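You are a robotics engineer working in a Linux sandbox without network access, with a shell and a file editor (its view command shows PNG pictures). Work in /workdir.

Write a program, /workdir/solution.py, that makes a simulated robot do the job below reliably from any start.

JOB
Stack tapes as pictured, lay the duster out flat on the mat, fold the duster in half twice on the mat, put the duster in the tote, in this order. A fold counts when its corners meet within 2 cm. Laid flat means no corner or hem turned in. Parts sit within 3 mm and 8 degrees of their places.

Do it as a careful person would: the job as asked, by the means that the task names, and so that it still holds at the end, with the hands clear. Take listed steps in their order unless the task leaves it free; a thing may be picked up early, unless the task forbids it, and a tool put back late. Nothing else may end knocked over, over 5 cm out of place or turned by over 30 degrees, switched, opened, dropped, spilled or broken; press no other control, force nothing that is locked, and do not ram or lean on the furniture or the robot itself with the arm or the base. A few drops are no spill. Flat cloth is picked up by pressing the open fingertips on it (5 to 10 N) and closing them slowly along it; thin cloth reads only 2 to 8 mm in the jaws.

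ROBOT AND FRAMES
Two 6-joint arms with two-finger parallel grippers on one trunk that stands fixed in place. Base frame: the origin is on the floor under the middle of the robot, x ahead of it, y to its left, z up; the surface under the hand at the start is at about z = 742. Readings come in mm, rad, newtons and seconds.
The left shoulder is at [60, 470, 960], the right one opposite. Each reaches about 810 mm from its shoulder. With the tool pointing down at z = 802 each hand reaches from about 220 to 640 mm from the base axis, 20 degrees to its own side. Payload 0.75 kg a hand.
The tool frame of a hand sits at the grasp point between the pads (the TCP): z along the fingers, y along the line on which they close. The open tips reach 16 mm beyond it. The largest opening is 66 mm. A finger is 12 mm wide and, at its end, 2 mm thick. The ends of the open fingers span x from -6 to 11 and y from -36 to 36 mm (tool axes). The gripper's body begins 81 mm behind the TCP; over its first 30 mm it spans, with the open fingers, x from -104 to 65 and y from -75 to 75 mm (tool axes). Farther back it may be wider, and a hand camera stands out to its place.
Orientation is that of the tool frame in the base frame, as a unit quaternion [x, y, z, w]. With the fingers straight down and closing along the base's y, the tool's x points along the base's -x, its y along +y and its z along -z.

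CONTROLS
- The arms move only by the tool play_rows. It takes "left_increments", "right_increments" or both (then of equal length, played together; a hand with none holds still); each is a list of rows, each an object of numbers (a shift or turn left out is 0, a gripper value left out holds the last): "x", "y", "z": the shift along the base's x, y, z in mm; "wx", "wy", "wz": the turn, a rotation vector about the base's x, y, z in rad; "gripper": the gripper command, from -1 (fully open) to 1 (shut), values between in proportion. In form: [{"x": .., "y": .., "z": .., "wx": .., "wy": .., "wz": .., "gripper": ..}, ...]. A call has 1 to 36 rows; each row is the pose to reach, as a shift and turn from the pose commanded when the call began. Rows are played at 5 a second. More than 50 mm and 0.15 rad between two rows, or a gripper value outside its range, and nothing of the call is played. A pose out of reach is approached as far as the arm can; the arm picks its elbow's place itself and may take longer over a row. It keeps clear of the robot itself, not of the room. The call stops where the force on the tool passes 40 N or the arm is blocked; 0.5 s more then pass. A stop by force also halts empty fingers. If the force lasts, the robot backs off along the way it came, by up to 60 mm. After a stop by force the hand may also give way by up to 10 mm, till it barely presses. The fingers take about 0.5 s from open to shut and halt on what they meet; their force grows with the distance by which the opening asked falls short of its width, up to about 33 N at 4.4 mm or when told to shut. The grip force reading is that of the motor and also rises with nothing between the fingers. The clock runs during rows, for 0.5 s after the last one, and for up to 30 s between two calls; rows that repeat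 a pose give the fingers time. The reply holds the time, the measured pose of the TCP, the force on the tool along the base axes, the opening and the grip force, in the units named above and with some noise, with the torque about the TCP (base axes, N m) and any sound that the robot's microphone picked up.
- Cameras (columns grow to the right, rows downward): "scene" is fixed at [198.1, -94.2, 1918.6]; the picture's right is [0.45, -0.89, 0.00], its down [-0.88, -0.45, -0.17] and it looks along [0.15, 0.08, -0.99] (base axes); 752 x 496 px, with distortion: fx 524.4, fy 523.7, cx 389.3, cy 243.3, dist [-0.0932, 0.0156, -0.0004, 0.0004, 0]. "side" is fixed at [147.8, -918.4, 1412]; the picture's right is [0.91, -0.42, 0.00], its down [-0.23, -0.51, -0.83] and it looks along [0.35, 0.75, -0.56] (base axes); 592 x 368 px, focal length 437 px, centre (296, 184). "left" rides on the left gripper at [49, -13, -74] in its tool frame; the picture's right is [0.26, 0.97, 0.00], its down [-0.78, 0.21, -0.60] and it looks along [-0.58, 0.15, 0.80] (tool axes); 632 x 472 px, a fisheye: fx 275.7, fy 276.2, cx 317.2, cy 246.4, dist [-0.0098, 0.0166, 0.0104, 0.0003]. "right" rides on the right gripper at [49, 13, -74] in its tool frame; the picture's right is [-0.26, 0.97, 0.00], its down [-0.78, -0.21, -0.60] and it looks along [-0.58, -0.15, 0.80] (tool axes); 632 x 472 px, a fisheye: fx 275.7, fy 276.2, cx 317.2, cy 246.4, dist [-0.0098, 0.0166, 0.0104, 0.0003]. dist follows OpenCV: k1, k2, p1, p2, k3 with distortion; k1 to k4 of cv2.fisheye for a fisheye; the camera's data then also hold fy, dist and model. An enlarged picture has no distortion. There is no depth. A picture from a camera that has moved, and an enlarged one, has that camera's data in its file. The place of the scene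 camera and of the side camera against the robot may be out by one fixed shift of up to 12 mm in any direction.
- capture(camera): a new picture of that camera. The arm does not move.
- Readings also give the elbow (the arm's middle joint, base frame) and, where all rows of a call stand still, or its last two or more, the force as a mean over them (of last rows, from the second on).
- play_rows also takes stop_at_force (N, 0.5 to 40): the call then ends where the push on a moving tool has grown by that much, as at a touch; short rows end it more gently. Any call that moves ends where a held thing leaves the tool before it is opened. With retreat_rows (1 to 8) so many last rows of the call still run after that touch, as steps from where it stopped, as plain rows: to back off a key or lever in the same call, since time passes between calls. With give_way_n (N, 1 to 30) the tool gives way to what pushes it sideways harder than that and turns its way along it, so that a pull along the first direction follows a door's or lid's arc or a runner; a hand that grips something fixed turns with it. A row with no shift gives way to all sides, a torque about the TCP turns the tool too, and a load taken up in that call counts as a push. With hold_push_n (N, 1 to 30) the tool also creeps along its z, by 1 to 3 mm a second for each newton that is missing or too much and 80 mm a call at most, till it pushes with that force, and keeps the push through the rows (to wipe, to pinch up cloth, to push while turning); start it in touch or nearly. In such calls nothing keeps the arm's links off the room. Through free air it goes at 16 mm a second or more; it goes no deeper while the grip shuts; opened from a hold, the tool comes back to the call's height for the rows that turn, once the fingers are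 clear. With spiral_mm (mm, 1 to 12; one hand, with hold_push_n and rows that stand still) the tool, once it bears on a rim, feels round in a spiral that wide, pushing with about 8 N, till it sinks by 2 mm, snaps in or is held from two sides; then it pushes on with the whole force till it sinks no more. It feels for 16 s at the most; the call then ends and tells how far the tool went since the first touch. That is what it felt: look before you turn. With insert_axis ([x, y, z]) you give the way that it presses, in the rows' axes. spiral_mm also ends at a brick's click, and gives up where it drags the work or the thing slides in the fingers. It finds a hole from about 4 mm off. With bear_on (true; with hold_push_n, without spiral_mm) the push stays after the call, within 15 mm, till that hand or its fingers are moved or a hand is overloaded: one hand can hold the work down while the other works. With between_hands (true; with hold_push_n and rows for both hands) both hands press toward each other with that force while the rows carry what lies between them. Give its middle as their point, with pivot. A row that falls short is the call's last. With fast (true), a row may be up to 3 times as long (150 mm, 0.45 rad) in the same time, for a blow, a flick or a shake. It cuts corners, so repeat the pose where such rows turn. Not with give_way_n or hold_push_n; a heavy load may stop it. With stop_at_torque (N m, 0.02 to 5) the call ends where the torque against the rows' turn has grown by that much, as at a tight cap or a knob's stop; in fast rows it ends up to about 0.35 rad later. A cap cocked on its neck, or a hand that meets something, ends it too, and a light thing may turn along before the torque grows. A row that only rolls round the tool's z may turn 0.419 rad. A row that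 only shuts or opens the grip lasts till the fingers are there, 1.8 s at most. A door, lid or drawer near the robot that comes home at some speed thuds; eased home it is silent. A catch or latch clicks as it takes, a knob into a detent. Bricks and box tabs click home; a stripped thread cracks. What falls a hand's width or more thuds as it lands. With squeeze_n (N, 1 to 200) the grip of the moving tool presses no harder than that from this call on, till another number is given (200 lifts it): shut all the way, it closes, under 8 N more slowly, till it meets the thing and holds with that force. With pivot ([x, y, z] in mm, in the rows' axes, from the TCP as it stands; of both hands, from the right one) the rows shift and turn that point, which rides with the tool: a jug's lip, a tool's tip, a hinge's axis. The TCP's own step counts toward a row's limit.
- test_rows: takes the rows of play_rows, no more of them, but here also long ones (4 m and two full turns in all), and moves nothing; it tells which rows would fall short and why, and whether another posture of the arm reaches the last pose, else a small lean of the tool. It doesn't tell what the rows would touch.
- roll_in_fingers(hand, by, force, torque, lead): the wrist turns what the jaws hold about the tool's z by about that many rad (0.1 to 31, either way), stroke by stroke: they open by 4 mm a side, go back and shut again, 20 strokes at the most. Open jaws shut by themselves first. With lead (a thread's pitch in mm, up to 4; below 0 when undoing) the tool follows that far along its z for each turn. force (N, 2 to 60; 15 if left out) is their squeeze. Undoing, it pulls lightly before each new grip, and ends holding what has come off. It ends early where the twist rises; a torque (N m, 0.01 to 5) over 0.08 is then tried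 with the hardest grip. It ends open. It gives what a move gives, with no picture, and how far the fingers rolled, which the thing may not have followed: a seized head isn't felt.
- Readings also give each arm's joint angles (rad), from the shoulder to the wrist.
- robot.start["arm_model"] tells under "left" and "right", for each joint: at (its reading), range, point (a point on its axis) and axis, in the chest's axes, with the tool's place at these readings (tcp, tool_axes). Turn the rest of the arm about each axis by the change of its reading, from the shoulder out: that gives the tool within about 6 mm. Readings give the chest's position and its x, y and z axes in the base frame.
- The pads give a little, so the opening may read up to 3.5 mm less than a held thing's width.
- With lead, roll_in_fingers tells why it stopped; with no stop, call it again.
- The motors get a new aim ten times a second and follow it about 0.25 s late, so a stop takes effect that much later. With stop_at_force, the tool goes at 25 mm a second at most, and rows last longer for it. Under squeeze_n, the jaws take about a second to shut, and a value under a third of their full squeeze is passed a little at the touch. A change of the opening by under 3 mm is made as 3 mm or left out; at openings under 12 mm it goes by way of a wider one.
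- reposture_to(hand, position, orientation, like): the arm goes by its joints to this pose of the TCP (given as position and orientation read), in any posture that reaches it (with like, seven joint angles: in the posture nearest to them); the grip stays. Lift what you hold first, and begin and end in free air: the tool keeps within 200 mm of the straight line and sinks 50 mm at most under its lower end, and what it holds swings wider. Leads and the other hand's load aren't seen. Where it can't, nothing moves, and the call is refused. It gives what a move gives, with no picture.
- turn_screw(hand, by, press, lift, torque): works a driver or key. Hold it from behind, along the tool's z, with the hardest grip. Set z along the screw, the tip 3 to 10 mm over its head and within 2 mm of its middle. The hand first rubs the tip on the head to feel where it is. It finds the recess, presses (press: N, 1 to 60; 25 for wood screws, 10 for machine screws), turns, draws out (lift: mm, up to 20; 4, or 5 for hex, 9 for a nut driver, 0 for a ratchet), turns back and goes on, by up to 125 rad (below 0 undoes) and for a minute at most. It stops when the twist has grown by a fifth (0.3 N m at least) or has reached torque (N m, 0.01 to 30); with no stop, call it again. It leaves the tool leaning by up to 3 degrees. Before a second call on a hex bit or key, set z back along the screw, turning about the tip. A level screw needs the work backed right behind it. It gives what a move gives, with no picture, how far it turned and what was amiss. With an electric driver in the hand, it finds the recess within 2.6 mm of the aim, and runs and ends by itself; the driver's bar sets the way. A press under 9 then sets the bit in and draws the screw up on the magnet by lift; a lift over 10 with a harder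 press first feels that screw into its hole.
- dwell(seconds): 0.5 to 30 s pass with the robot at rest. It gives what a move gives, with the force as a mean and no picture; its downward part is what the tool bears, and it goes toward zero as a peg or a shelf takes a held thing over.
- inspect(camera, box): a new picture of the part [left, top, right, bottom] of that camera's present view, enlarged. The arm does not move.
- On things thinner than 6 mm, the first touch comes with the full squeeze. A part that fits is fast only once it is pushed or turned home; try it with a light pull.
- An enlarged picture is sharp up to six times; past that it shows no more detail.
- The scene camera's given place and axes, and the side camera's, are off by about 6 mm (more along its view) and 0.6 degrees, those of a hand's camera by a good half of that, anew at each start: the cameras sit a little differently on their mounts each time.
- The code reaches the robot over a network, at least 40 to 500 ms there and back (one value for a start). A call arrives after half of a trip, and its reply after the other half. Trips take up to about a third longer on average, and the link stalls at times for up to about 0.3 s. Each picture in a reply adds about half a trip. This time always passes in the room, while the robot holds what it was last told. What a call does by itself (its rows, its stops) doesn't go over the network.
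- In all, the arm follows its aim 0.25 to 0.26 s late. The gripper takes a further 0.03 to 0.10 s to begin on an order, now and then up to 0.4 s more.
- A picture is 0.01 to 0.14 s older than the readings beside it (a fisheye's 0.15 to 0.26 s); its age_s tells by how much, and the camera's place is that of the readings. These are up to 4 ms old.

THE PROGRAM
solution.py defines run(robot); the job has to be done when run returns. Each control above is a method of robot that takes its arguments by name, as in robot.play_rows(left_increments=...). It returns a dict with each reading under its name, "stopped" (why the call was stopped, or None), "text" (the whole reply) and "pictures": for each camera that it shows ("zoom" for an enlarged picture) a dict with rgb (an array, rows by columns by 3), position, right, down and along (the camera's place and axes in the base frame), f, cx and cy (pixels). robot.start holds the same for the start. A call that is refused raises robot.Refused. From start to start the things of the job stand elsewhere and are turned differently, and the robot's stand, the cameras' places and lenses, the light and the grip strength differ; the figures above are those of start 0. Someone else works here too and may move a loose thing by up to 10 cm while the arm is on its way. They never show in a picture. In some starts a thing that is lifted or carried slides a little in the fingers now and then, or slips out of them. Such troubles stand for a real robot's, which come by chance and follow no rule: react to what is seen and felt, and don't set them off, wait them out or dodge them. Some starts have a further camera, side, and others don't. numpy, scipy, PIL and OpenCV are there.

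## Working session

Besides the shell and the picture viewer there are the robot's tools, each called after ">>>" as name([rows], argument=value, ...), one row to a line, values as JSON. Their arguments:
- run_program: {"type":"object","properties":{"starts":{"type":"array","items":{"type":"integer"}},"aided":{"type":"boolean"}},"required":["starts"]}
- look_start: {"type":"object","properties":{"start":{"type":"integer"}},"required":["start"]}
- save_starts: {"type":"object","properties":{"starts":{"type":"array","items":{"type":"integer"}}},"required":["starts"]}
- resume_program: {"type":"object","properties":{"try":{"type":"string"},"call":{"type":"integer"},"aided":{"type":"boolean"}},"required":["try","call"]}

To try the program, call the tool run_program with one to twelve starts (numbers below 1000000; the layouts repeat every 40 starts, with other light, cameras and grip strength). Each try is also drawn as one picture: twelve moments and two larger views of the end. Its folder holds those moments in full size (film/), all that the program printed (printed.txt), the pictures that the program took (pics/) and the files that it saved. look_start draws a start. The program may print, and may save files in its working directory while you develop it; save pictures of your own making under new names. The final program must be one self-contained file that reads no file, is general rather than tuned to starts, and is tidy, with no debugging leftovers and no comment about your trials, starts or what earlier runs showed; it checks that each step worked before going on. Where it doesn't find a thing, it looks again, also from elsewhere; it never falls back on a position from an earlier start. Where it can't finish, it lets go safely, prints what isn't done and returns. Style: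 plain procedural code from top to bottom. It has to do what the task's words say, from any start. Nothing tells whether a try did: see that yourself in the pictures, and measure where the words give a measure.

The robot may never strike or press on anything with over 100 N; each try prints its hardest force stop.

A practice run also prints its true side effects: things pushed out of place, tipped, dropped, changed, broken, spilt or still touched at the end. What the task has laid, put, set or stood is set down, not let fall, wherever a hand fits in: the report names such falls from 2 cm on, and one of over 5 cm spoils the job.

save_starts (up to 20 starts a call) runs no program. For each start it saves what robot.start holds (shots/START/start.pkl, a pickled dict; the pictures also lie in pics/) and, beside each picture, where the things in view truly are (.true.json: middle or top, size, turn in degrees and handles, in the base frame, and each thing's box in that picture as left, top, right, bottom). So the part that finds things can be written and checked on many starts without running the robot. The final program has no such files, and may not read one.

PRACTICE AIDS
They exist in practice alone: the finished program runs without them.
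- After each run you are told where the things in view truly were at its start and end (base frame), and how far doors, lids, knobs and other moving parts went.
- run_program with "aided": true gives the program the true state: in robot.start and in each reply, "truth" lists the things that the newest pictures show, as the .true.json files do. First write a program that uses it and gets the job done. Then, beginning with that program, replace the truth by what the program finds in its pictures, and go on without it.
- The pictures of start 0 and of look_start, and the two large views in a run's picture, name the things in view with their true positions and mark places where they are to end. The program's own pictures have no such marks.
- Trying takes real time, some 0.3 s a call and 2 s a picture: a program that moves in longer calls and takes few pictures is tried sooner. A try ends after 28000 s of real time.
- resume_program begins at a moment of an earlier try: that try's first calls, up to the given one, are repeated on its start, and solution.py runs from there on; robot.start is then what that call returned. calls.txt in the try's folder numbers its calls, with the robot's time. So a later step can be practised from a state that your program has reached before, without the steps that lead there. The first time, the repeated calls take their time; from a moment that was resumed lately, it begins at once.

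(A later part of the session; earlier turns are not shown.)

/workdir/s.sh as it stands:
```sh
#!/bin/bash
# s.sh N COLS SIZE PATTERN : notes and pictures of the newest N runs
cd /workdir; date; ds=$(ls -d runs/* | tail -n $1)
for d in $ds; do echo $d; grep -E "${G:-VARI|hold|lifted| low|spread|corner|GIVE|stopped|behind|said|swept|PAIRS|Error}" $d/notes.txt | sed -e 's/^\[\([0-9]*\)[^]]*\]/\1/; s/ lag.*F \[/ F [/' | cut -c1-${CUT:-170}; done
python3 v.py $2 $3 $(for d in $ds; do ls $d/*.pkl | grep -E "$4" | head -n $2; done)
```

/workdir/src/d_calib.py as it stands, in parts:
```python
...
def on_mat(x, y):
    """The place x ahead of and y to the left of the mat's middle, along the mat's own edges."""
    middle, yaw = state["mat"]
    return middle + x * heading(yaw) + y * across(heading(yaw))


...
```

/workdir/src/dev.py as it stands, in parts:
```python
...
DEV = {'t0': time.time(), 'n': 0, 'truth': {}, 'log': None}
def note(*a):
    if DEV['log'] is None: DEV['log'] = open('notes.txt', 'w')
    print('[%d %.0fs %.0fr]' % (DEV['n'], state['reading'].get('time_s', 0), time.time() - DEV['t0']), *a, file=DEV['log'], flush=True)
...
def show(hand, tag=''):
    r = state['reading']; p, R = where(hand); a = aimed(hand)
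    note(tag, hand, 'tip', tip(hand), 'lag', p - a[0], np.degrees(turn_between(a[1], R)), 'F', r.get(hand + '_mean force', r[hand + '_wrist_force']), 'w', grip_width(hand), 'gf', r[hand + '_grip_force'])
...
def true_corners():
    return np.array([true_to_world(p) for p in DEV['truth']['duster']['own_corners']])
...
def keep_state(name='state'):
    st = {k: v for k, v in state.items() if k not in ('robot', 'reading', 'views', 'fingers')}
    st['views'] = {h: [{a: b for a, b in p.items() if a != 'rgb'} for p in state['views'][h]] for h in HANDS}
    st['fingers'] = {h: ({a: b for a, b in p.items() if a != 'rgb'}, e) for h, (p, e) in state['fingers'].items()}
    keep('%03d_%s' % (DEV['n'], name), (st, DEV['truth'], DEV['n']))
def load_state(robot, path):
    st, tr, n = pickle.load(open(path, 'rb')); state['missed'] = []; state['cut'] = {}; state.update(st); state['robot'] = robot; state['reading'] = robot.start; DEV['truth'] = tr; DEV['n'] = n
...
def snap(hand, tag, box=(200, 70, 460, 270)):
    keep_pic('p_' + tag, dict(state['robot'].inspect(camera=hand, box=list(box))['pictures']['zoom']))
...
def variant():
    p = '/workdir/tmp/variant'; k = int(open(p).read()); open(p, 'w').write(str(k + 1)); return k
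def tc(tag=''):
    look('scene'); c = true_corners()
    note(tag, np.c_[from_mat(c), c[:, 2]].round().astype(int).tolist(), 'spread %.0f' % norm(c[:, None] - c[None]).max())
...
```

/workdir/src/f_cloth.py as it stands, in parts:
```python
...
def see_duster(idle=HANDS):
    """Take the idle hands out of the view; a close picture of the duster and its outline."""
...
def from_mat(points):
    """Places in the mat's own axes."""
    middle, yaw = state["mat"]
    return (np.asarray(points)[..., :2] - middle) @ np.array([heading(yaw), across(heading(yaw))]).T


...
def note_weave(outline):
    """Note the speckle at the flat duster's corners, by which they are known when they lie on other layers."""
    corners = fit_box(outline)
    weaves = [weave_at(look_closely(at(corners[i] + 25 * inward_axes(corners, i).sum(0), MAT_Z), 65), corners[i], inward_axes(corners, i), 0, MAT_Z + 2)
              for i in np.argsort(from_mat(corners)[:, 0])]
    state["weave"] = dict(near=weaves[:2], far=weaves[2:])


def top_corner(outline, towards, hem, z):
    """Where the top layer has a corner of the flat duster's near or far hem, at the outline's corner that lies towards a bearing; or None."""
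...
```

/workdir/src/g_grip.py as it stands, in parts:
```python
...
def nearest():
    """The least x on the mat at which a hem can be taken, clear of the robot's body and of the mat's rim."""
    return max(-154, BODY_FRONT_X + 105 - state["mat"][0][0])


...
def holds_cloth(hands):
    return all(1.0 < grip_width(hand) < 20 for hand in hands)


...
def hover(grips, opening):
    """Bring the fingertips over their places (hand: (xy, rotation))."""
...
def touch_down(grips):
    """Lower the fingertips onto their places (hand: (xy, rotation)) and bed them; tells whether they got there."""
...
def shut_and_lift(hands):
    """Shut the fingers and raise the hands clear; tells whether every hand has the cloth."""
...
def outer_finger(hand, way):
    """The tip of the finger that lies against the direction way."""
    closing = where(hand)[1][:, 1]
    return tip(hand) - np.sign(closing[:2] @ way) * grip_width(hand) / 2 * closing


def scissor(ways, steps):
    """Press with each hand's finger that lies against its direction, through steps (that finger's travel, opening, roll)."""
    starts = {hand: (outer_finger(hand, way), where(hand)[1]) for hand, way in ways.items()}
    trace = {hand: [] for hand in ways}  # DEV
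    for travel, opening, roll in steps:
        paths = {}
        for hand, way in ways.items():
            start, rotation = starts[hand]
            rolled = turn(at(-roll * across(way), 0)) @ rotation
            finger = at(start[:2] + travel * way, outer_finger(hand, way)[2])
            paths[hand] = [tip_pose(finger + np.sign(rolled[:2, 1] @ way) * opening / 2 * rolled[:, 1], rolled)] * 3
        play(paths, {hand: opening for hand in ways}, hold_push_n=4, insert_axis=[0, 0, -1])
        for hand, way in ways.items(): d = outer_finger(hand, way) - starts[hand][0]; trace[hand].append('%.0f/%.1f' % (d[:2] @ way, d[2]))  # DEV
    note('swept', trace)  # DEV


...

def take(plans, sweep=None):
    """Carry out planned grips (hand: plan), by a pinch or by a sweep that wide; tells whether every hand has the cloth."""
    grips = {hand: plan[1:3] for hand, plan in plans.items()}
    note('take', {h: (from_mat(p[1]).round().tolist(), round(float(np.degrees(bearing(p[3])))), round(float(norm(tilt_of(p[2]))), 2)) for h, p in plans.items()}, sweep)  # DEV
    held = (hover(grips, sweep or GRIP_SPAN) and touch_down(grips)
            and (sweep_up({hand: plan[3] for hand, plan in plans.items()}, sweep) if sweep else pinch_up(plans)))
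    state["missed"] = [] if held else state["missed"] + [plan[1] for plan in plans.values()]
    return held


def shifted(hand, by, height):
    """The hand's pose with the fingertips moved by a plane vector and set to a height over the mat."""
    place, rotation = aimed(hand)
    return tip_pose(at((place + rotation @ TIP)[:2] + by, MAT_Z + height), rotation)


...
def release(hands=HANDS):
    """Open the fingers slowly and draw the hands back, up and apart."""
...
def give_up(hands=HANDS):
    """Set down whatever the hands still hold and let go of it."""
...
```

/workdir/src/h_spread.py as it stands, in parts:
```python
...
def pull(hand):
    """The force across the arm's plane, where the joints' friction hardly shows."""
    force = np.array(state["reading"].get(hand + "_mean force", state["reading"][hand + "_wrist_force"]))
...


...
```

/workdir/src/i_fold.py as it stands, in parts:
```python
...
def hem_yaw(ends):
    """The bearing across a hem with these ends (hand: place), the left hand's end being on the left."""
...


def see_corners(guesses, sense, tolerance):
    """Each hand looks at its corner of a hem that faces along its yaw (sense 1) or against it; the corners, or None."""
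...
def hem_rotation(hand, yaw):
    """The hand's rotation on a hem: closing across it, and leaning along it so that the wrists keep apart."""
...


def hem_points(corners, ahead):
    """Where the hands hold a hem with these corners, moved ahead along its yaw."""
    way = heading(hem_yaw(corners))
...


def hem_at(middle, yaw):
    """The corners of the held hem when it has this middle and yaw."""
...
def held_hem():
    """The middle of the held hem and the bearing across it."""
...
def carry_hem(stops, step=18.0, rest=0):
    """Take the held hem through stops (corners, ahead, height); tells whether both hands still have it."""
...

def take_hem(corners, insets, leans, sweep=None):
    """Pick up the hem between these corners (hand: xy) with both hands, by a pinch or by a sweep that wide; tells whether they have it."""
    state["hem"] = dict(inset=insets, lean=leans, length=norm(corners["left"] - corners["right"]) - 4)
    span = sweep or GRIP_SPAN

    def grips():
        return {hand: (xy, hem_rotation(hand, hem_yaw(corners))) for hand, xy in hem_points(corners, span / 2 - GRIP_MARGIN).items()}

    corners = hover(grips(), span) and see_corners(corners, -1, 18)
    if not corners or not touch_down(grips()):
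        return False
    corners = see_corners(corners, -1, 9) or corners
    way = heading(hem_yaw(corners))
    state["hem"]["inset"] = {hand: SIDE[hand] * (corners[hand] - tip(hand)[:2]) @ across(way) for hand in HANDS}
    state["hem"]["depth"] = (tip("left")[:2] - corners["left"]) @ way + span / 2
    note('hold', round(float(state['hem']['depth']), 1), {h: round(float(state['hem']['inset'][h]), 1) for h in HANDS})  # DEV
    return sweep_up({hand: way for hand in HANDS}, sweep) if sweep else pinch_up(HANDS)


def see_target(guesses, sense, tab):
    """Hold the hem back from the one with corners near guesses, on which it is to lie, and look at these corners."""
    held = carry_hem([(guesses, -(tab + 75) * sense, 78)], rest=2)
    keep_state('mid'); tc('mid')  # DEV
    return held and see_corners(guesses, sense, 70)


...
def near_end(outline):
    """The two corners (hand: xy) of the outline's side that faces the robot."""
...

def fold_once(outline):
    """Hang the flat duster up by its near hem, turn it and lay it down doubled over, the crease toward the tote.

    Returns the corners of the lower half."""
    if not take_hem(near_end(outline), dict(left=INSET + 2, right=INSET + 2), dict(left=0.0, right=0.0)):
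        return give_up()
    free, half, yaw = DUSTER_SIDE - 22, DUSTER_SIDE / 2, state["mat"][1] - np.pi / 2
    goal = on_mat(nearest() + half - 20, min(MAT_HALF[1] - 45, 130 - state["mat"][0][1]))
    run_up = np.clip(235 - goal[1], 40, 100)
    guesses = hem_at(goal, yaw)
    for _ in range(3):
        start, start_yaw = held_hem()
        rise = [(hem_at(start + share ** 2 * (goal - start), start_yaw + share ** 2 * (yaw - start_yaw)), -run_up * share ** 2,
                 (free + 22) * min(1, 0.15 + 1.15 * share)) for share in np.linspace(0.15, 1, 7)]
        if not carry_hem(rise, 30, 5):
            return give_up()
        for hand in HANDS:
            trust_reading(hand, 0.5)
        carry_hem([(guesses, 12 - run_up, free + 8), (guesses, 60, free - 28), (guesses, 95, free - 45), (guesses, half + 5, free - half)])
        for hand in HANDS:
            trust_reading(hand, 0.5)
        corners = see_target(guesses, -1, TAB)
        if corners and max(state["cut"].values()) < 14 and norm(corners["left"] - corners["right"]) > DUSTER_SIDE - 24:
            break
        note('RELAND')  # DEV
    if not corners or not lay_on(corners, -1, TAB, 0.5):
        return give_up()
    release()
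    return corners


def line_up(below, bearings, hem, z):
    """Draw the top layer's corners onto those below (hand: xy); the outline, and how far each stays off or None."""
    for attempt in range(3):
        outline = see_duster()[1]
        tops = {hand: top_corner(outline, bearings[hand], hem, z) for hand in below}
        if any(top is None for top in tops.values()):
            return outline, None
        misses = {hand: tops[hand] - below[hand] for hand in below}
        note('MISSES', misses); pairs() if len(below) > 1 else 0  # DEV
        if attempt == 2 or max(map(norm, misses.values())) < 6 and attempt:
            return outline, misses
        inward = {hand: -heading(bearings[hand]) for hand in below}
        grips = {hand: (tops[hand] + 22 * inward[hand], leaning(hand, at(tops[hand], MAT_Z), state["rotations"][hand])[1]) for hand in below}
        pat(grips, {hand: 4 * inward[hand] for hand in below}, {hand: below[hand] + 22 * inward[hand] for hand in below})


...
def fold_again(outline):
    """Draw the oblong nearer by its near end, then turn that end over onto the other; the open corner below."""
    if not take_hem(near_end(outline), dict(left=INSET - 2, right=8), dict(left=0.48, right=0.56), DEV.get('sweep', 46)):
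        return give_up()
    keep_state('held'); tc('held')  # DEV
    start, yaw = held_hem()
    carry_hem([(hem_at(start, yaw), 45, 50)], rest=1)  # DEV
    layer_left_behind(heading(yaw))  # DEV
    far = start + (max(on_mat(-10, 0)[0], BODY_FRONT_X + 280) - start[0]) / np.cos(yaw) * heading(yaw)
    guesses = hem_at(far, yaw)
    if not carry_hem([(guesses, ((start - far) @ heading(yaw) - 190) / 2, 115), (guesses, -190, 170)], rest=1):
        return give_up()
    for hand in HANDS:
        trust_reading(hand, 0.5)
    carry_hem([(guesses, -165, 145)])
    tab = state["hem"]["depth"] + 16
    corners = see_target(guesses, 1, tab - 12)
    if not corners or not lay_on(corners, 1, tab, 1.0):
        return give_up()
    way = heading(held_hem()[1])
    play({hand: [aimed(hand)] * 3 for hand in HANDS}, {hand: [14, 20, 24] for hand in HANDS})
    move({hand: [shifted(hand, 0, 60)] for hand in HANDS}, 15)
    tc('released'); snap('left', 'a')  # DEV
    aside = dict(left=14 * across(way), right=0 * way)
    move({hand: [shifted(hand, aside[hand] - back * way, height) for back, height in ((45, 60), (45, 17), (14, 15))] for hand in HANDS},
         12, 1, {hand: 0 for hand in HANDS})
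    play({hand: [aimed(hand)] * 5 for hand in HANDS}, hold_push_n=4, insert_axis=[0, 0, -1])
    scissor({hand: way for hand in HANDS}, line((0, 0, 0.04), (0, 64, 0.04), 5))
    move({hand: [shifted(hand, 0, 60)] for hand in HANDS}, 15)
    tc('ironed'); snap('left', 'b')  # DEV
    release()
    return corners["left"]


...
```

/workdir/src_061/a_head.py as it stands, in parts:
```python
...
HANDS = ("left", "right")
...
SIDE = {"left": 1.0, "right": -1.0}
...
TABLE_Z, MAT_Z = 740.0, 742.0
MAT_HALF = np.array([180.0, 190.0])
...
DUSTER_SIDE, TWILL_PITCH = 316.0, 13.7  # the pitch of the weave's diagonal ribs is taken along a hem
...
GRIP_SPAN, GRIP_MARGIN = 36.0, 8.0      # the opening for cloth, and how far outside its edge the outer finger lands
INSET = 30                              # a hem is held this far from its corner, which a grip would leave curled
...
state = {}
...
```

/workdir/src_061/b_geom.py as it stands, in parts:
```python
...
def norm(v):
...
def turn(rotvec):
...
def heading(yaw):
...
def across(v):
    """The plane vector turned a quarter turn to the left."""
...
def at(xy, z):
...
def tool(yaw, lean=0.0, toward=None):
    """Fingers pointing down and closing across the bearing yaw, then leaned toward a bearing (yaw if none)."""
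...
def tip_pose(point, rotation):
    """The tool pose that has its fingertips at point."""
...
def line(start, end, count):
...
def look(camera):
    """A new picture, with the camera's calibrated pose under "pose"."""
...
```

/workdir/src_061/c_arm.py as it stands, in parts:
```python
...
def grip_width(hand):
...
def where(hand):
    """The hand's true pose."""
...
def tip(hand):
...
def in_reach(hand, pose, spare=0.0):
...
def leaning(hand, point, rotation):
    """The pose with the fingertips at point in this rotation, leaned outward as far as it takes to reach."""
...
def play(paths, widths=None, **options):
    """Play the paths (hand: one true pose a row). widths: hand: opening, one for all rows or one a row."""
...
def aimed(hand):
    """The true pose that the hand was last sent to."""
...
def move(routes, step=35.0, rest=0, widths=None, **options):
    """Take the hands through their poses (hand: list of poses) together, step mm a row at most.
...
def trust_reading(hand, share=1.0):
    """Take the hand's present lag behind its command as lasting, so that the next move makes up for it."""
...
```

View /workdir/tmp/m.png

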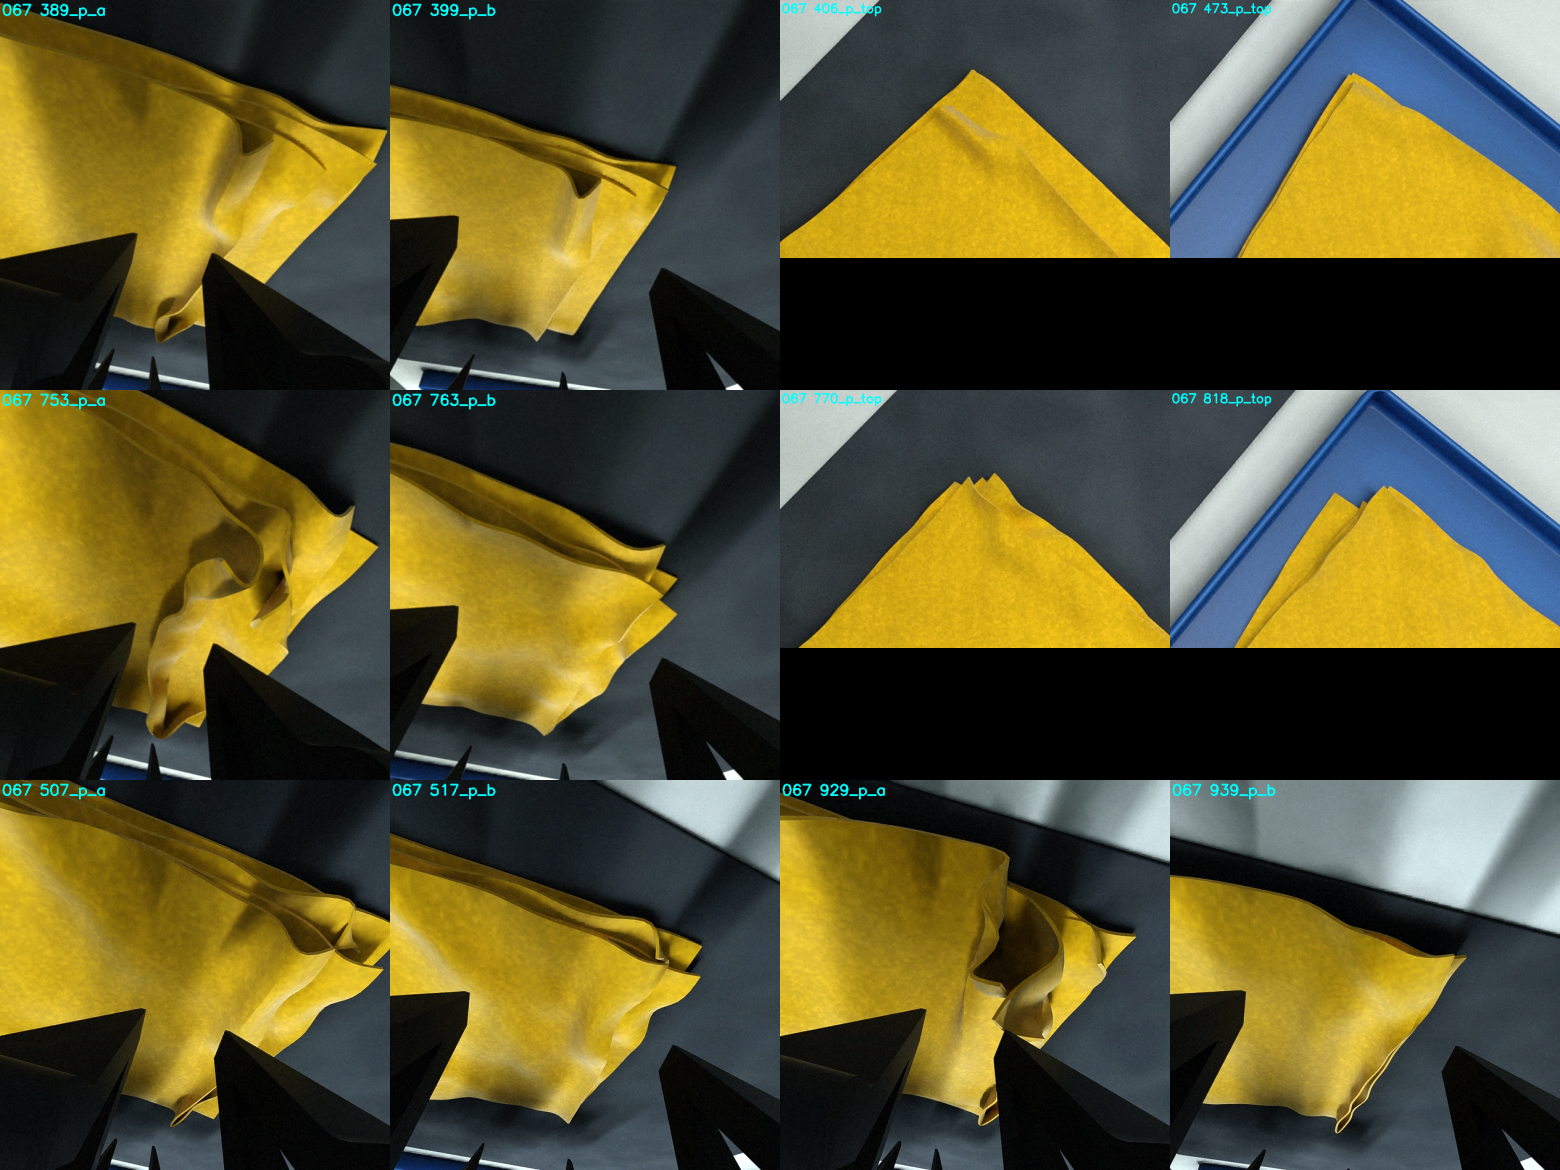

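```bash
cd /workdir && cp -r src src_067 && python3 - <<'EOF'
import re
p='src/g_grip.py'; s=open(p).read()
old=s[s.index('def scissor('):s.index('def take(plans')]
new='''def scissor(ways, travels, steps):
    """Press with each hand's finger that lies against its direction and move it by the hand's travel.

    Each step gives the share of that travel, the opening and the roll that lifts the other finger."""
    starts = {hand: (outer_finger(hand, way), where(hand)[1]) for hand, way in ways.items()}
    trace = {hand: [] for hand in ways}  # DEV
    for share, opening, roll in steps:
        paths = {}
        for hand, way in ways.items():
            start, rotation = starts[hand]
            rolled = turn(at(-roll * across(way), 0)) @ rotation
            finger = at(start[:2] + share * travels[hand], outer_finger(hand, way)[2])
            paths[hand] = [tip_pose(finger + np.sign(rolled[:2, 1] @ way) * opening / 2 * rolled[:, 1], rolled)] * 3
        play(paths, {hand: opening for hand in ways}, hold_push_n=4, insert_axis=[0, 0, -1])
        for hand, way in ways.items(): d = outer_finger(hand, way) - starts[hand][0]; e = d[:2] - share * travels[hand]; trace[hand].append('%.0f/%.0f/%.0f' % (e @ way, e @ across(way), d[2]))  # DEV
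    note('swept', {h: ' '.join(t) for h, t in trace.items()})  # DEV


def sweep_up(inward, span):
    """While one finger pins the cloth, the other sweeps up every layer of its edge (hand: direction into the cloth); then lift."""
    scissor(inward, {hand: (span - 8) * way for hand, way in inward.items()}, line((0, span, 0), (1, 12, 0.12), 6))
    return shut_and_lift(inward)


def draw_out(goals, way):
    """Let go of a pleat beside a hem: the outer fingers press on its flap and draw it against way, to goals (hand: xy)."""
    play({hand: [aimed(hand)] * 5 for hand in goals}, hold_push_n=4, insert_axis=[0, 0, -1])
    scissor({hand: way for hand in goals}, {hand: goal - outer_finger(hand, way)[:2] for hand, goal in goals.items()},
            [(share, opening, 0.12) for share, opening in ((0.2, 16), (0.45, 26), (0.7, 32), (0.9, 32), (1, 32), (1, 32))])
    for hand in goals: snap(hand, 'drawn' + hand, (170, 90, 490, 330)) if DEV.get('pics') else 0  # DEV
    move({hand: [shifted(hand, 0, 60)] for hand in goals}, 15)


'''
s=s.replace(old,new); open(p,'w').write(s)
p='src/i_fold.py'; s=open(p).read()
s=s.replace("scissor({hand: way for hand in HANDS}, line((0, 0, 0.04), (0, 64, 0.04), 5))","scissor({hand: way for hand in HANDS}, {hand: 0 * way for hand in HANDS}, line((0, 0, 0.04), (0, 64, 0.04), 5))")
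old=s[s.index('def take_hem('):s.index('def see_target(')]
new='''def take_hem(corners, insets, leans, reach, span, close):
    """Pick up the hem between these corners (hand: xy) with both hands; tells whether they have it.

    The fingers land span apart, the inner ones reach mm from the hem, and close(hands) shuts and lifts them."""
    state["hem"] = dict(inset=insets, lean=leans)

    def grips():
        return {hand: (xy, hem_rotation(hand, hem_yaw(corners))) for hand, xy in hem_points(corners, reach - span / 2).items()}

    corners = hover(grips(), span) and see_corners(corners, -1, 25)
    if not corners or not touch_down(grips()):
        return False
    corners = see_corners(corners, -1, 9) or corners
    way = heading(hem_yaw(corners))
    state["hem"].update(length=norm(corners["left"] - corners["right"]),
                        inset={hand: SIDE[hand] * (corners[hand] - tip(hand)[:2]) @ across(way) for hand in HANDS},
                        reach={hand: (tip(hand)[:2] - corners[hand]) @ way + span / 2 for hand in HANDS})
    note('hold', {k: {h: round(float(state['hem'][k][h]), 1) for h in HANDS} for k in ('reach', 'inset')}, round(state['hem']['length']))  # DEV
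    return close({hand: way for hand in HANDS})


'''
s=s.replace(old,new)
old=s[s.index('def fold_once('):s.index('def line_up(')]
new='''def fold_once(outline):
    """Hang the flat duster up by its near hem, turn it and lay it down doubled over, the crease toward the tote.

    Returns the corners of the lower half."""
    inset = DEV.get('inset', 16)
    if not take_hem(near_end(outline), dict(left=inset, right=inset), dict(left=0.0, right=0.0), 48, GRIP_SPAN + 2, pinch_up):
        return give_up()
    state["hem"]["length"] += DEV.get('taut', 4)
    free, half, yaw = DUSTER_SIDE - 44, DUSTER_SIDE / 2, state["mat"][1] - np.pi / 2
    goal = on_mat(nearest() + half - 10, min(MAT_HALF[1] - 45, 130 - state["mat"][0][1]))
    run_up = np.clip(235 - goal[1], 40, 100)
    guesses = hem_at(goal, yaw)
    for _ in range(3):
        start, start_yaw = held_hem()
        rise = [(hem_at(start + share ** 2 * (goal - start), start_yaw + share ** 2 * (yaw - start_yaw)), -run_up * share ** 2,
                 (free + 22) * min(1, 0.15 + 1.15 * share)) for share in np.linspace(0.15, 1, 7)]
        if not carry_hem(rise, 30, 5):
            return give_up()
        for hand in HANDS:
            trust_reading(hand, 0.5)
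        carry_hem([(guesses, 12 - run_up, free + 8), (guesses, 60, free - 28), (guesses, 95, free - 45), (guesses, half + 5, free - half)])
        for hand in HANDS:
            trust_reading(hand, 0.5)
        corners = see_target(guesses, -1, 25)
        if corners and max(state["cut"].values()) < 14 and norm(corners["left"] - corners["right"]) > DUSTER_SIDE - 24:
            break
        note('RELAND')  # DEV
    if not corners:
        return give_up()
    yaw = hem_yaw(corners)
    top = hem_at((corners["left"] + corners["right"]) / 2 + DEV.get('shear', 0) * across(heading(yaw)), yaw)
    for stops in (((70, 55), (55, 38)), ((61, 22), (85, 6))):
        for hand in HANDS:
            trust_reading(hand, 0.6)
        if not carry_hem([(top, ahead, height) for ahead, height in stops], 10, 1):
            return give_up()
        note('pull %.1f %.1f' % (pull('left'), pull('right')), 'span', norm(tip('left') - tip('right')) + sum(state['hem']['inset'].values()), grip_width('left'), grip_width('right'))  # DEV
    keep_state('low'); tc('down')  # DEV
    draw_out({hand: point + (state["hem"]["reach"][hand] - 48) * heading(yaw) for hand, point in hem_points(top, DEV.get('flap', 24)).items()}, heading(yaw))
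    release()
    return corners


'''
s=s.replace(old,new)
s=s.replace('''    if not take_hem(near_end(outline), dict(left=INSET - 2, right=8), dict(left=0.48, right=0.56), DEV.get('sweep', 46)):
        return give_up()
''','''    span = DEV.get('sweep', 52)
    if not take_hem(near_end(outline), dict(left=INSET - 2, right=8), dict(left=0.48, right=0.56), span - GRIP_MARGIN, span,
                    lambda inward: sweep_up(inward, span)):
        return give_up()
    state["hem"]["length"] -= 4
''').replace('''tab = state["hem"]["depth"] + 16''','''tab = state["hem"]["reach"]["left"] + DEV.get('tab', 6)''')
open(p,'w').write(s)
EOF
cat >> src/dev.py <<'EOF'
def f1_report(tag):
    look('scene'); c = true_corners(); m = np.c_[from_mat(c), c[:, 2] - 743]
    top = DEV['top']; bot = [i for i in range(4) if i not in top]
    L2, L3 = sorted(top, key=lambda i: -m[i, 0]); L1, L4 = sorted(bot, key=lambda i: -m[i, 0]); DEV['L'] = [L1, L2, L3, L4]
    note('REP', tag, '2-1', (m[L2] - m[L1])[:2].round(), 'z', m[[L1, L2], 2].round(), '3-4', (m[L3] - m[L4])[:2].round(), 'z', m[[L4, L3], 2].round(), 'pairs %.0f %.0f' % (norm(m[L2] - m[L1]), norm(m[L3] - m[L4])))
def f2_report(tag):
    look('scene'); c = true_corners(); m = np.c_[from_mat(c), c[:, 2] - 743][DEV['L']]
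    note('REP', tag, ' '.join('(%3.0f %3.0f %2.0f)' % (*(p - m[0])[:2], p[2]) for p in m[1:]), 'z1 %.0f' % m[0, 2], 'all %.0f' % norm(m[:, None] - m[None]).max(), 'at', m[0, :2].round())
def mark_top():
    look('scene'); DEV['top'] = list(np.argsort(-true_corners()[:, 2])[:2])
EOF
sed -i "s/    keep_state('mid'); tc('mid')  # DEV/    keep_state('mid'); mark_top() if sense < 0 else 0  # DEV/" src/i_fold.py
cat > exp.py <<'EOF'
@guarded
def run(robot):
    load_state(robot, '/workdir/runs/067_start3/271_state.pkl'); DEV['pics'] = True
    V = [(16, 4), (24, 8), (12, 8), (30, 6)][variant()]; DEV['inset'], DEV['taut'] = V; note('VARI', V)
    o = see_duster()[1]; note_weave(o)
    below = fold_once(o)
    if below:
        o = see_duster()[1]; f1_report('F1'); yaw = hem_yaw(below)
        for h in HANDS: t = top_corner(o, yaw + SIDE[h] * 0.75 * np.pi, 'near', MAT_Z + 5); note('miss', h, t is not None and t - below[h])
EOF
echo 0 > tmp/variant; ./mk.sh; python3 chk.py
```

```text
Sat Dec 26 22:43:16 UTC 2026
```

>>> resume_program(try="067_start3", call=271, aided=true)

```text
start 3: the program ran to its end; ended at 541 s after 51 calls; force stops 0; side effects: none; picture: runs/072_start3/film.png
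truly, at the start (base frame, mm): black tape roll middle [424.0, 278.0, 749.0], turned 124.0 degrees; red tape roll middle [339.0, 471.0, 749.0], turned -166.0 degrees; green tape roll middle [475.0, 504.0, 749.0], turned 110.0 degrees; yellow tape roll middle [316.0, 306.0, 749.0], turned 169.0 degrees; duster middle [578.0, 340.0, 758.0], its own corners [[629.0, 381.0, 741.0], [667.0, 300.0, 755.0], [513.0, 340.0, 741.0], [504.0, 439.0, 741.0]], 25% lying open; mat top [468.0, 32.0, 742.0], turned -90.0 degrees; tote top [513.0, -303.0, 744.0], turned -90.0 degrees; tote middle [468.0, -303.0, 782.0], turned -90.0 degrees
truly, at the end (base frame, mm): black tape roll middle [351.0, -304.0, 753.0], turned 63.0 degrees; red tape roll middle [353.0, -302.0, 772.0], turned 105.0 degrees; green tape roll middle [353.0, -303.0, 791.0], turned 16.0 degrees; yellow tape roll middle [352.0, -304.0, 810.0], turned 111.0 degrees; duster middle [478.0, 74.0, 746.0], its own corners [[640.0, 143.0, 746.0], [329.0, 97.0, 745.0], [329.0, 164.0, 751.0], [636.0, 138.0, 743.0]], 51% lying open; mat top [468.0, 32.0, 742.0], turned -90.0 degrees; tote top [513.0, -303.0, 744.0], turned -90.0 degrees; wire hank middle [345.0, -781.0, 753.0], turned 90.0 degrees; wire hank middle [433.0, -824.0, 753.0], turned 90.0 degrees; wire hank middle [331.0, -868.0, 753.0], turned 90.0 degrees; tote middle [468.0, -303.0, 782.0], turned -90.0 degrees; wire hank middle [438.0, -923.0, 753.0], turned 90.0 degrees
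```

>>> resume_program(try="067_start3", call=271, aided=true)

```text
start 3: the program ran to its end; ended at 539 s after 50 calls; force stops 0; side effects: none; picture: runs/073_start3/film.png
truly, at the start (base frame, mm): black tape roll middle [424.0, 278.0, 749.0], turned 124.0 degrees; red tape roll middle [339.0, 471.0, 749.0], turned -166.0 degrees; green tape roll middle [475.0, 504.0, 749.0], turned 110.0 degrees; yellow tape roll middle [316.0, 306.0, 749.0], turned 169.0 degrees; duster middle [578.0, 340.0, 758.0], its own corners [[629.0, 381.0, 741.0], [667.0, 300.0, 755.0], [513.0, 340.0, 741.0], [504.0, 439.0, 741.0]], 25% lying open; mat top [468.0, 32.0, 742.0], turned -90.0 degrees; tote top [513.0, -303.0, 744.0], turned -90.0 degrees; tote middle [468.0, -303.0, 782.0], turned -90.0 degrees
truly, at the end (base frame, mm): black tape roll middle [351.0, -304.0, 753.0], turned 63.0 degrees; red tape roll middle [353.0, -302.0, 772.0], turned 105.0 degrees; green tape roll middle [353.0, -303.0, 791.0], turned 16.0 degrees; yellow tape roll middle [352.0, -304.0, 810.0], turned 111.0 degrees; duster middle [471.0, 66.0, 746.0], its own corners [[631.0, 139.0, 747.0], [320.0, 96.0, 745.0], [320.0, 151.0, 752.0], [629.0, 139.0, 743.0]], 51% lying open; mat top [468.0, 32.0, 742.0], turned -90.0 degrees; tote top [513.0, -303.0, 744.0], turned -90.0 degrees; wire hank middle [345.0, -781.0, 753.0], turned 90.0 degrees; wire hank middle [433.0, -824.0, 753.0], turned 90.0 degrees; wire hank middle [331.0, -868.0, 753.0], turned 90.0 degrees; tote middle [468.0, -303.0, 782.0], turned -90.0 degrees; wire hank middle [438.0, -923.0, 753.0], turned 90.0 degrees
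```

```bash
cd /workdir && G='VARI|hold|lifted|corner|GIVE|stopped|said|swept|REP|miss|pull|Error|RELAND' ./s.sh 2 5 310 'p_left|p_drawn|p_top'
```

```text
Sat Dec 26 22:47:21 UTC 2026
runs/072_start3
271 VARI (16, 4)
279 corner left (array([1., 2.]), array([-150.9,  155.8]), 6.2)
280 corner right (array([1.3, 1. ]), array([-151. , -161.3]), 4.4)
289 corner left (array([0.7, 0. ]), array([-150.2,  155.8]), 18.8)
290 corner right (array([2., 0.]), array([-149. , -161.3]), 2.8)
290 hold {'reach': {'left': 46.7, 'right': 46.3}, 'inset': {'left': 16.7, 'right': 15.5}} 317
291 stopped: stopped in row 4 (left hand): the held thing left the tool; the commanded pose is now the measured one
294 lifted left tip [348.6 171.7 781.3] F [0.4, -1.3, -5.2] w 2.1 gf 32.8
294 lifted right tip [ 349.9 -116.4  780. ] F [0.7, 1.2, -4.6] w 2.7 gf 5.8
299 corner left (array([-9., 17.]), array([171.5, 106.4]), 6.8)
300 corner right (array([-36.3,  23.9]), array([-142.6,  133.8]), 6.9)
301 pull 0.7 -0.4 span 320.2484009967738 2.1 2.7
302 pull 1.4 -1.4 span 321.4728446324861 2.1 2.9
305 said: right hand out of reach, approached as far as the arm can: row 1 (row 1: joint 2 at its end (1 is at the shoulder); short by 3.0 mm and 0.035 rad)
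306 said: right hand out of reach, approached as far as the arm can: row 1 (row 1: joint 2 at its end (1 is at the shoulder); short by 12.0 mm and 0.052 rad)
307 said: right hand out of reach, approached as far as the arm can: row 1 (row 1: joint 2 at its end (1 is at the shoulder); short by 22.0 mm and 0.052 rad)
308 said: right hand out of reach, approached as far as the arm can: row 1 (row 1: joint 2 at its end (1 is at the shoulder); short by 34.0 mm and 0.052 rad)
309 said: right hand out of reach, approached as far as the arm can: row 1 (row 1: joint 2 at its end (1 is at the shoulder); short by 40.0 mm and 0.052 rad)
310 said: right hand out of reach, approached as far as the arm can: row 1 (row 1: joint 2 at its end (1 is at the shoulder); short by 40.0 mm and 0.052 rad)
310 swept {'left': '8/-0/-1 10/-4/-1 8/-3/-1 4/-1/-1 3/0/-1 -1/0/-1', 'right': '2/0/-0 11/0/1 22/0/1 34/0/1 40/0/1 40/0/1'}
320 REP F1 2-1 [4. 5.] z [0. 3.] 3-4 [  0. -67.] z [8. 2.] pairs 7 67
321 top corner near score 0.47 fine 0.70 [171.8 112.9] box [175.6 108.7]
321 miss left [0.2 6.4]
322 top corner near score 0.19 fine 0.19 [-138.   154.4] box [-141.8  134.8]
322 miss right False
runs/073_start3
271 VARI (24, 8)
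279 corner left (array([1., 2.]), array([-150.9,  155.8]), 3.2)
280 corner right (array([1.2, 1. ]), array([-151.1, -161.3]), 4.6)
288 corner left (array([ 0.5, -1. ]), array([-150.4,  154.8]), 10.6)
289 corner right (array([-0.8, -0.9]), array([-152. , -162.2]), 2.4)
289 hold {'reach': {'left': 46.7, 'right': 48.8}, 'inset': {'left': 23.7, 'right': 24.4}} 317
290 stopped: stopped in row 2 (left hand): the held thing left the tool; the commanded pose is now the measured one
293 lifted left tip [347.  165.  781.8] F [0.7, -0.9, -5.1] w 2.7 gf 4.0
293 lifted right tip [ 349.6 -107.3  779.9] F [0.6, 0.5, -4.9] w 2.1 gf 33.2
298 corner left (array([-8.6,  7. ]), array([163.5, 106.1]), 6.8)
299 corner right (array([-23.2,  17.8]), array([-150.7,  120.7]), 4.2)
300 pull 0.1 -0.9 span 321.9471596856156 2.7 2.1
301 pull 1.1 -2.1 span 321.9308583670212 2.7 2.1
304 said: right hand out of reach, approached as far as the arm can: row 1 (row 1: joint 2 at its end (1 is at the shoulder); short by 1.0 mm and 0.017 rad)
305 said: right hand out of reach, approached as far as the arm can: row 1 (row 1: joint 2 at its end (1 is at the shoulder); short by 11.0 mm and 0.035 rad)
306 said: right hand out of reach, approached as far as the arm can: row 1 (row 1: joint 2 at its end (1 is at the shoulder); short by 21.0 mm and 0.017 rad)
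307 said: right hand out of reach, approached as far as the arm can: row 1 (row 1: joint 2 at its end (1 is at the shoulder); short by 33.0 mm and 0.035 rad)
308 said: right hand out of reach, approached as far as the arm can: row 1 (row 1: joint 2 at its end (1 is at the shoulder); short by 38.0 mm and 0.035 rad)
309 said: right hand out of reach, approached as far as the arm can: row 1 (row 1: joint 2 at its end (1 is at the shoulder); short by 38.0 mm and 0.035 rad)
309 swept {'left': '8/-1/-0 7/-3/-1 7/-2/-0 3/-0/-0 3/-0/-0 2/-0/0', 'right': '2/1/-1 10/0/-1 21/0/-1 32/1/-1 38/2/-1 38/2/-1'}
319 REP F1 2-1 [2. 0.] z [0. 4.] 3-4 [  0. -55.] z [9. 2.] pairs 4 55
320 top corner near score 0.49 fine 0.74 [164.4 107.6] box [166.6 110.5]
320 miss left [1.  1.5]
321 top corner near score 0.18 fine 0.19 [-146.5  141.7] box [-150.2  123.1]
321 miss right False
```

View /workdir/tmp/m.png

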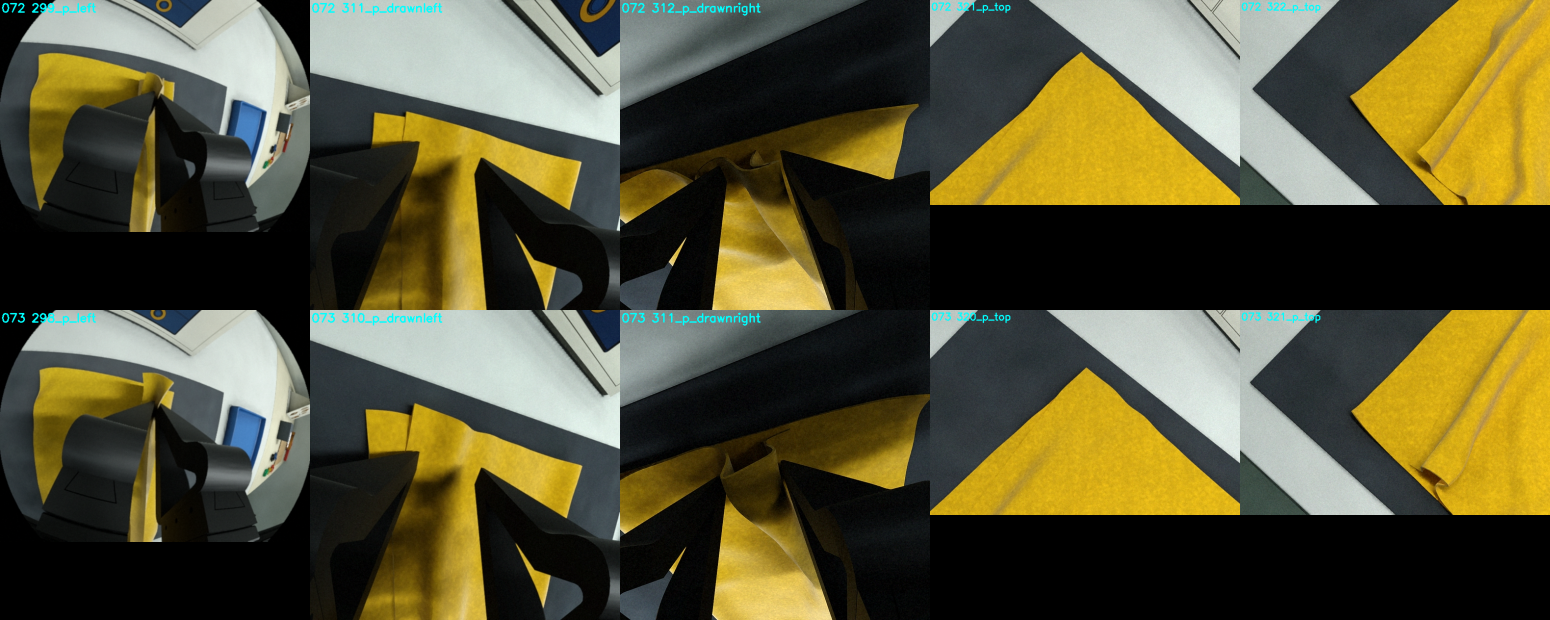

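```bash
cd /workdir && python3 - <<'EOF'
p='src/i_fold.py'; s=open(p).read()
old=s[s.index('def fold_once('):s.index('def line_up(')]
new='''def fold_place():
    """The middle and the yaw for the first fold's open hem: to the left, but with its near end where the right hand reaches upright."""
    (x, _), (_, edge), shoulder = on_mat(nearest(), 0), on_mat(0, MAT_HALF[1] - 30), state["shoulder"]["right"]
    near = np.array([x, min(edge, shoulder[1] + np.sqrt(575 ** 2 - (x - shoulder[0]) ** 2))])
    skew = min(0.25, (edge - near[1]) / DUSTER_SIDE)
    return near + DUSTER_SIDE / 2 * heading(skew), skew - np.pi / 2


def trail_lower_half(goal, yaw):
    """Hang the duster up and trail half of it down, its hem's middle aimed at goal; the corners of that hem, or None."""
    free, half, run_up, guesses = DUSTER_SIDE - 44, DUSTER_SIDE / 2, DEV.get('run_up', 80), hem_at(goal, yaw)
    start, start_yaw = held_hem()
    rise = [(hem_at(start + share ** 2 * (goal - start), start_yaw + share ** 2 * (yaw - start_yaw)), -run_up * share ** 2,
             (free + 22) * min(1, 0.15 + 1.15 * share)) for share in np.linspace(0.15, 1, 7)]
    for stops, step, rest in ((rise, 30, 5), ([(guesses, 12 - run_up, free + 8), (guesses, 60, free - 28), (guesses, 95, free - 45),
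                                               (guesses, half + 5, free - half)], 18, 0)):
        if not carry_hem(stops, step, rest):
            return None
        for hand in HANDS:
            trust_reading(hand, 0.5)
            show(hand, 'trail')  # DEV
    return see_target(guesses, -1, 25)


def fold_once(outline):
    """Hang the flat duster up by its near hem, turn it and lay it down doubled over, the crease toward the tote.

    Returns the corners of the lower half."""
    inset = DEV.get('inset', 20)
    if not take_hem(near_end(outline), dict(left=inset, right=inset), dict(left=0.0, right=0.0), 48, GRIP_SPAN + 2, pinch_up):
        return give_up()
    state["hem"]["length"] += DEV.get('taut', 6)
    goal, yaw = fold_place()
    for attempt in range(3):
        corners = trail_lower_half(goal + 15 * attempt * heading(yaw), yaw)
        if not holds_cloth(HANDS):
            return give_up()
        if (corners and max(state["cut"].values()) < 14 and norm(corners["left"] - corners["right"]) > DUSTER_SIDE - 24
                and in_reach("right", tip_pose(at(hem_points(corners, 20)["right"], MAT_Z), tool(0.0)))):
            break
        note('RELAND')  # DEV
    if not corners:
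        return give_up()
    yaw = hem_yaw(corners)
    top = hem_at((corners["left"] + corners["right"]) / 2 + DEV.get('shear', 0) * across(heading(yaw)), yaw)
    for stops in (((70, 55), (55, 38)), ((61, 22), (85, 6))):
        for hand in HANDS:
            trust_reading(hand, 0.6)
        if not carry_hem([(top, ahead, height) for ahead, height in stops], 10, 1):
            return give_up()
        note('pull %.1f %.1f' % (pull('left'), pull('right')), 'span %.0f' % (norm(tip('left') - tip('right')) + sum(state['hem']['inset'].values())), grip_width('left'), grip_width('right'))  # DEV
    keep_state('low'); tc('down')  # DEV
    draw_out({hand: point + (state["hem"]["reach"][hand] - 48) * heading(yaw) for hand, point in hem_points(top, DEV.get('flap', 25)).items()}, heading(yaw))
    release()
    return corners


'''
s=s.replace(old,new); open(p,'w').write(s)
p='src/g_grip.py'; s=open(p).read()
s=s.replace('''            paths[hand] = [tip_pose(finger + np.sign(rolled[:2, 1] @ way) * opening / 2 * rolled[:, 1], rolled)] * 3''','''            paths[hand] = [leaning(hand, finger + np.sign(rolled[:2, 1] @ way) * opening / 2 * rolled[:, 1], rolled)] * 3''')
open(p,'w').write(s)
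EOF
cat > exp.py <<'EOF'
@guarded
def run(robot):
    load_state(robot, '/workdir/runs/067_start3/271_state.pkl'); DEV['pics'] = True
    V = [(20, 6, 80, 6), (16, 8, 110, 6), (24, 8, 80, 0)][variant()]; DEV['inset'], DEV['taut'], DEV['run_up'], DEV['tab'] = V; note('VARI', V)
    o = see_duster()[1]; note_weave(o)
    below = fold_once(o)
    if below:
        o = see_duster()[1]; f1_report('F1'); yaw = hem_yaw(below)
        for h in HANDS: t = top_corner(o, yaw + SIDE[h] * 0.75 * np.pi, 'near', MAT_Z + 5); note('miss', h, t is not None and t - below[h])
        below = fold_again(o)
        o = see_duster()[1]; f2_report('F2'); top_corner(o, np.pi / 4, 'far', MAT_Z + 9)
EOF
sed -i "s/tc('released'); snap('left', 'a')/snap('left', 'a')/; s/tc('ironed'); snap('left', 'b')/snap('left', 'b')/" src/i_fold.py
echo 0 > tmp/variant; ./mk.sh; python3 chk.py
```

```text
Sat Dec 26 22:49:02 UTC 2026
```

>>> resume_program(try="067_start3", call=271, aided=true)

```text
start 3: the program ran to its end; ended at 565 s after 67 calls; force stops 0; side effects: none; picture: runs/074_start3/film.png
truly, at the start (base frame, mm): black tape roll middle [424.0, 278.0, 749.0], turned 124.0 degrees; red tape roll middle [339.0, 471.0, 749.0], turned -166.0 degrees; green tape roll middle [475.0, 504.0, 749.0], turned 110.0 degrees; yellow tape roll middle [316.0, 306.0, 749.0], turned 169.0 degrees; duster middle [578.0, 340.0, 758.0], its own corners [[629.0, 381.0, 741.0], [667.0, 300.0, 755.0], [513.0, 340.0, 741.0], [504.0, 439.0, 741.0]], 25% lying open; mat top [468.0, 32.0, 742.0], turned -90.0 degrees; tote top [513.0, -303.0, 744.0], turned -90.0 degrees; tote middle [468.0, -303.0, 782.0], turned -90.0 degrees
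truly, at the end (base frame, mm): black tape roll middle [351.0, -304.0, 753.0], turned 63.0 degrees; red tape roll middle [353.0, -302.0, 772.0], turned 105.0 degrees; green tape roll middle [353.0, -303.0, 791.0], turned 16.0 degrees; yellow tape roll middle [352.0, -304.0, 810.0], turned 111.0 degrees; duster middle [495.0, -4.0, 746.0], its own corners [[644.0, 17.0, 745.0], [330.0, 33.0, 746.0], [330.0, 52.0, 750.0], [632.0, 102.0, 748.0]], 51% lying open; mat top [468.0, 32.0, 742.0], turned -90.0 degrees; tote top [513.0, -303.0, 744.0], turned -90.0 degrees; wire hank middle [345.0, -781.0, 753.0], turned 90.0 degrees; wire hank middle [433.0, -824.0, 753.0], turned 90.0 degrees; wire hank middle [331.0, -868.0, 753.0], turned 90.0 degrees; tote middle [468.0, -303.0, 782.0], turned -90.0 degrees; wire hank middle [438.0, -923.0, 753.0], turned 90.0 degrees
```

>>> resume_program(try="067_start3", call=271, aided=true)

```text
start 3: the program ran to its end; ended at 566 s after 67 calls; force stops 0; side effects: none; picture: runs/075_start3/film.png
truly, at the start (base frame, mm): black tape roll middle [424.0, 278.0, 749.0], turned 124.0 degrees; red tape roll middle [339.0, 471.0, 749.0], turned -166.0 degrees; green tape roll middle [475.0, 504.0, 749.0], turned 110.0 degrees; yellow tape roll middle [316.0, 306.0, 749.0], turned 169.0 degrees; duster middle [578.0, 340.0, 758.0], its own corners [[629.0, 381.0, 741.0], [667.0, 300.0, 755.0], [513.0, 340.0, 741.0], [504.0, 439.0, 741.0]], 25% lying open; mat top [468.0, 32.0, 742.0], turned -90.0 degrees; tote top [513.0, -303.0, 744.0], turned -90.0 degrees; tote middle [468.0, -303.0, 782.0], turned -90.0 degrees
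truly, at the end (base frame, mm): black tape roll middle [351.0, -304.0, 753.0], turned 63.0 degrees; red tape roll middle [353.0, -302.0, 772.0], turned 105.0 degrees; green tape roll middle [353.0, -303.0, 791.0], turned 16.0 degrees; yellow tape roll middle [352.0, -304.0, 810.0], turned 111.0 degrees; duster middle [494.0, -6.0, 746.0], its own corners [[639.0, 21.0, 745.0], [327.0, 27.0, 745.0], [328.0, 48.0, 749.0], [632.0, 100.0, 748.0]], 51% lying open; mat top [468.0, 32.0, 742.0], turned -90.0 degrees; tote top [513.0, -303.0, 744.0], turned -90.0 degrees; wire hank middle [345.0, -781.0, 753.0], turned 90.0 degrees; wire hank middle [433.0, -824.0, 753.0], turned 90.0 degrees; wire hank middle [331.0, -868.0, 753.0], turned 90.0 degrees; tote middle [468.0, -303.0, 782.0], turned -90.0 degrees; wire hank middle [438.0, -923.0, 753.0], turned 90.0 degrees
```

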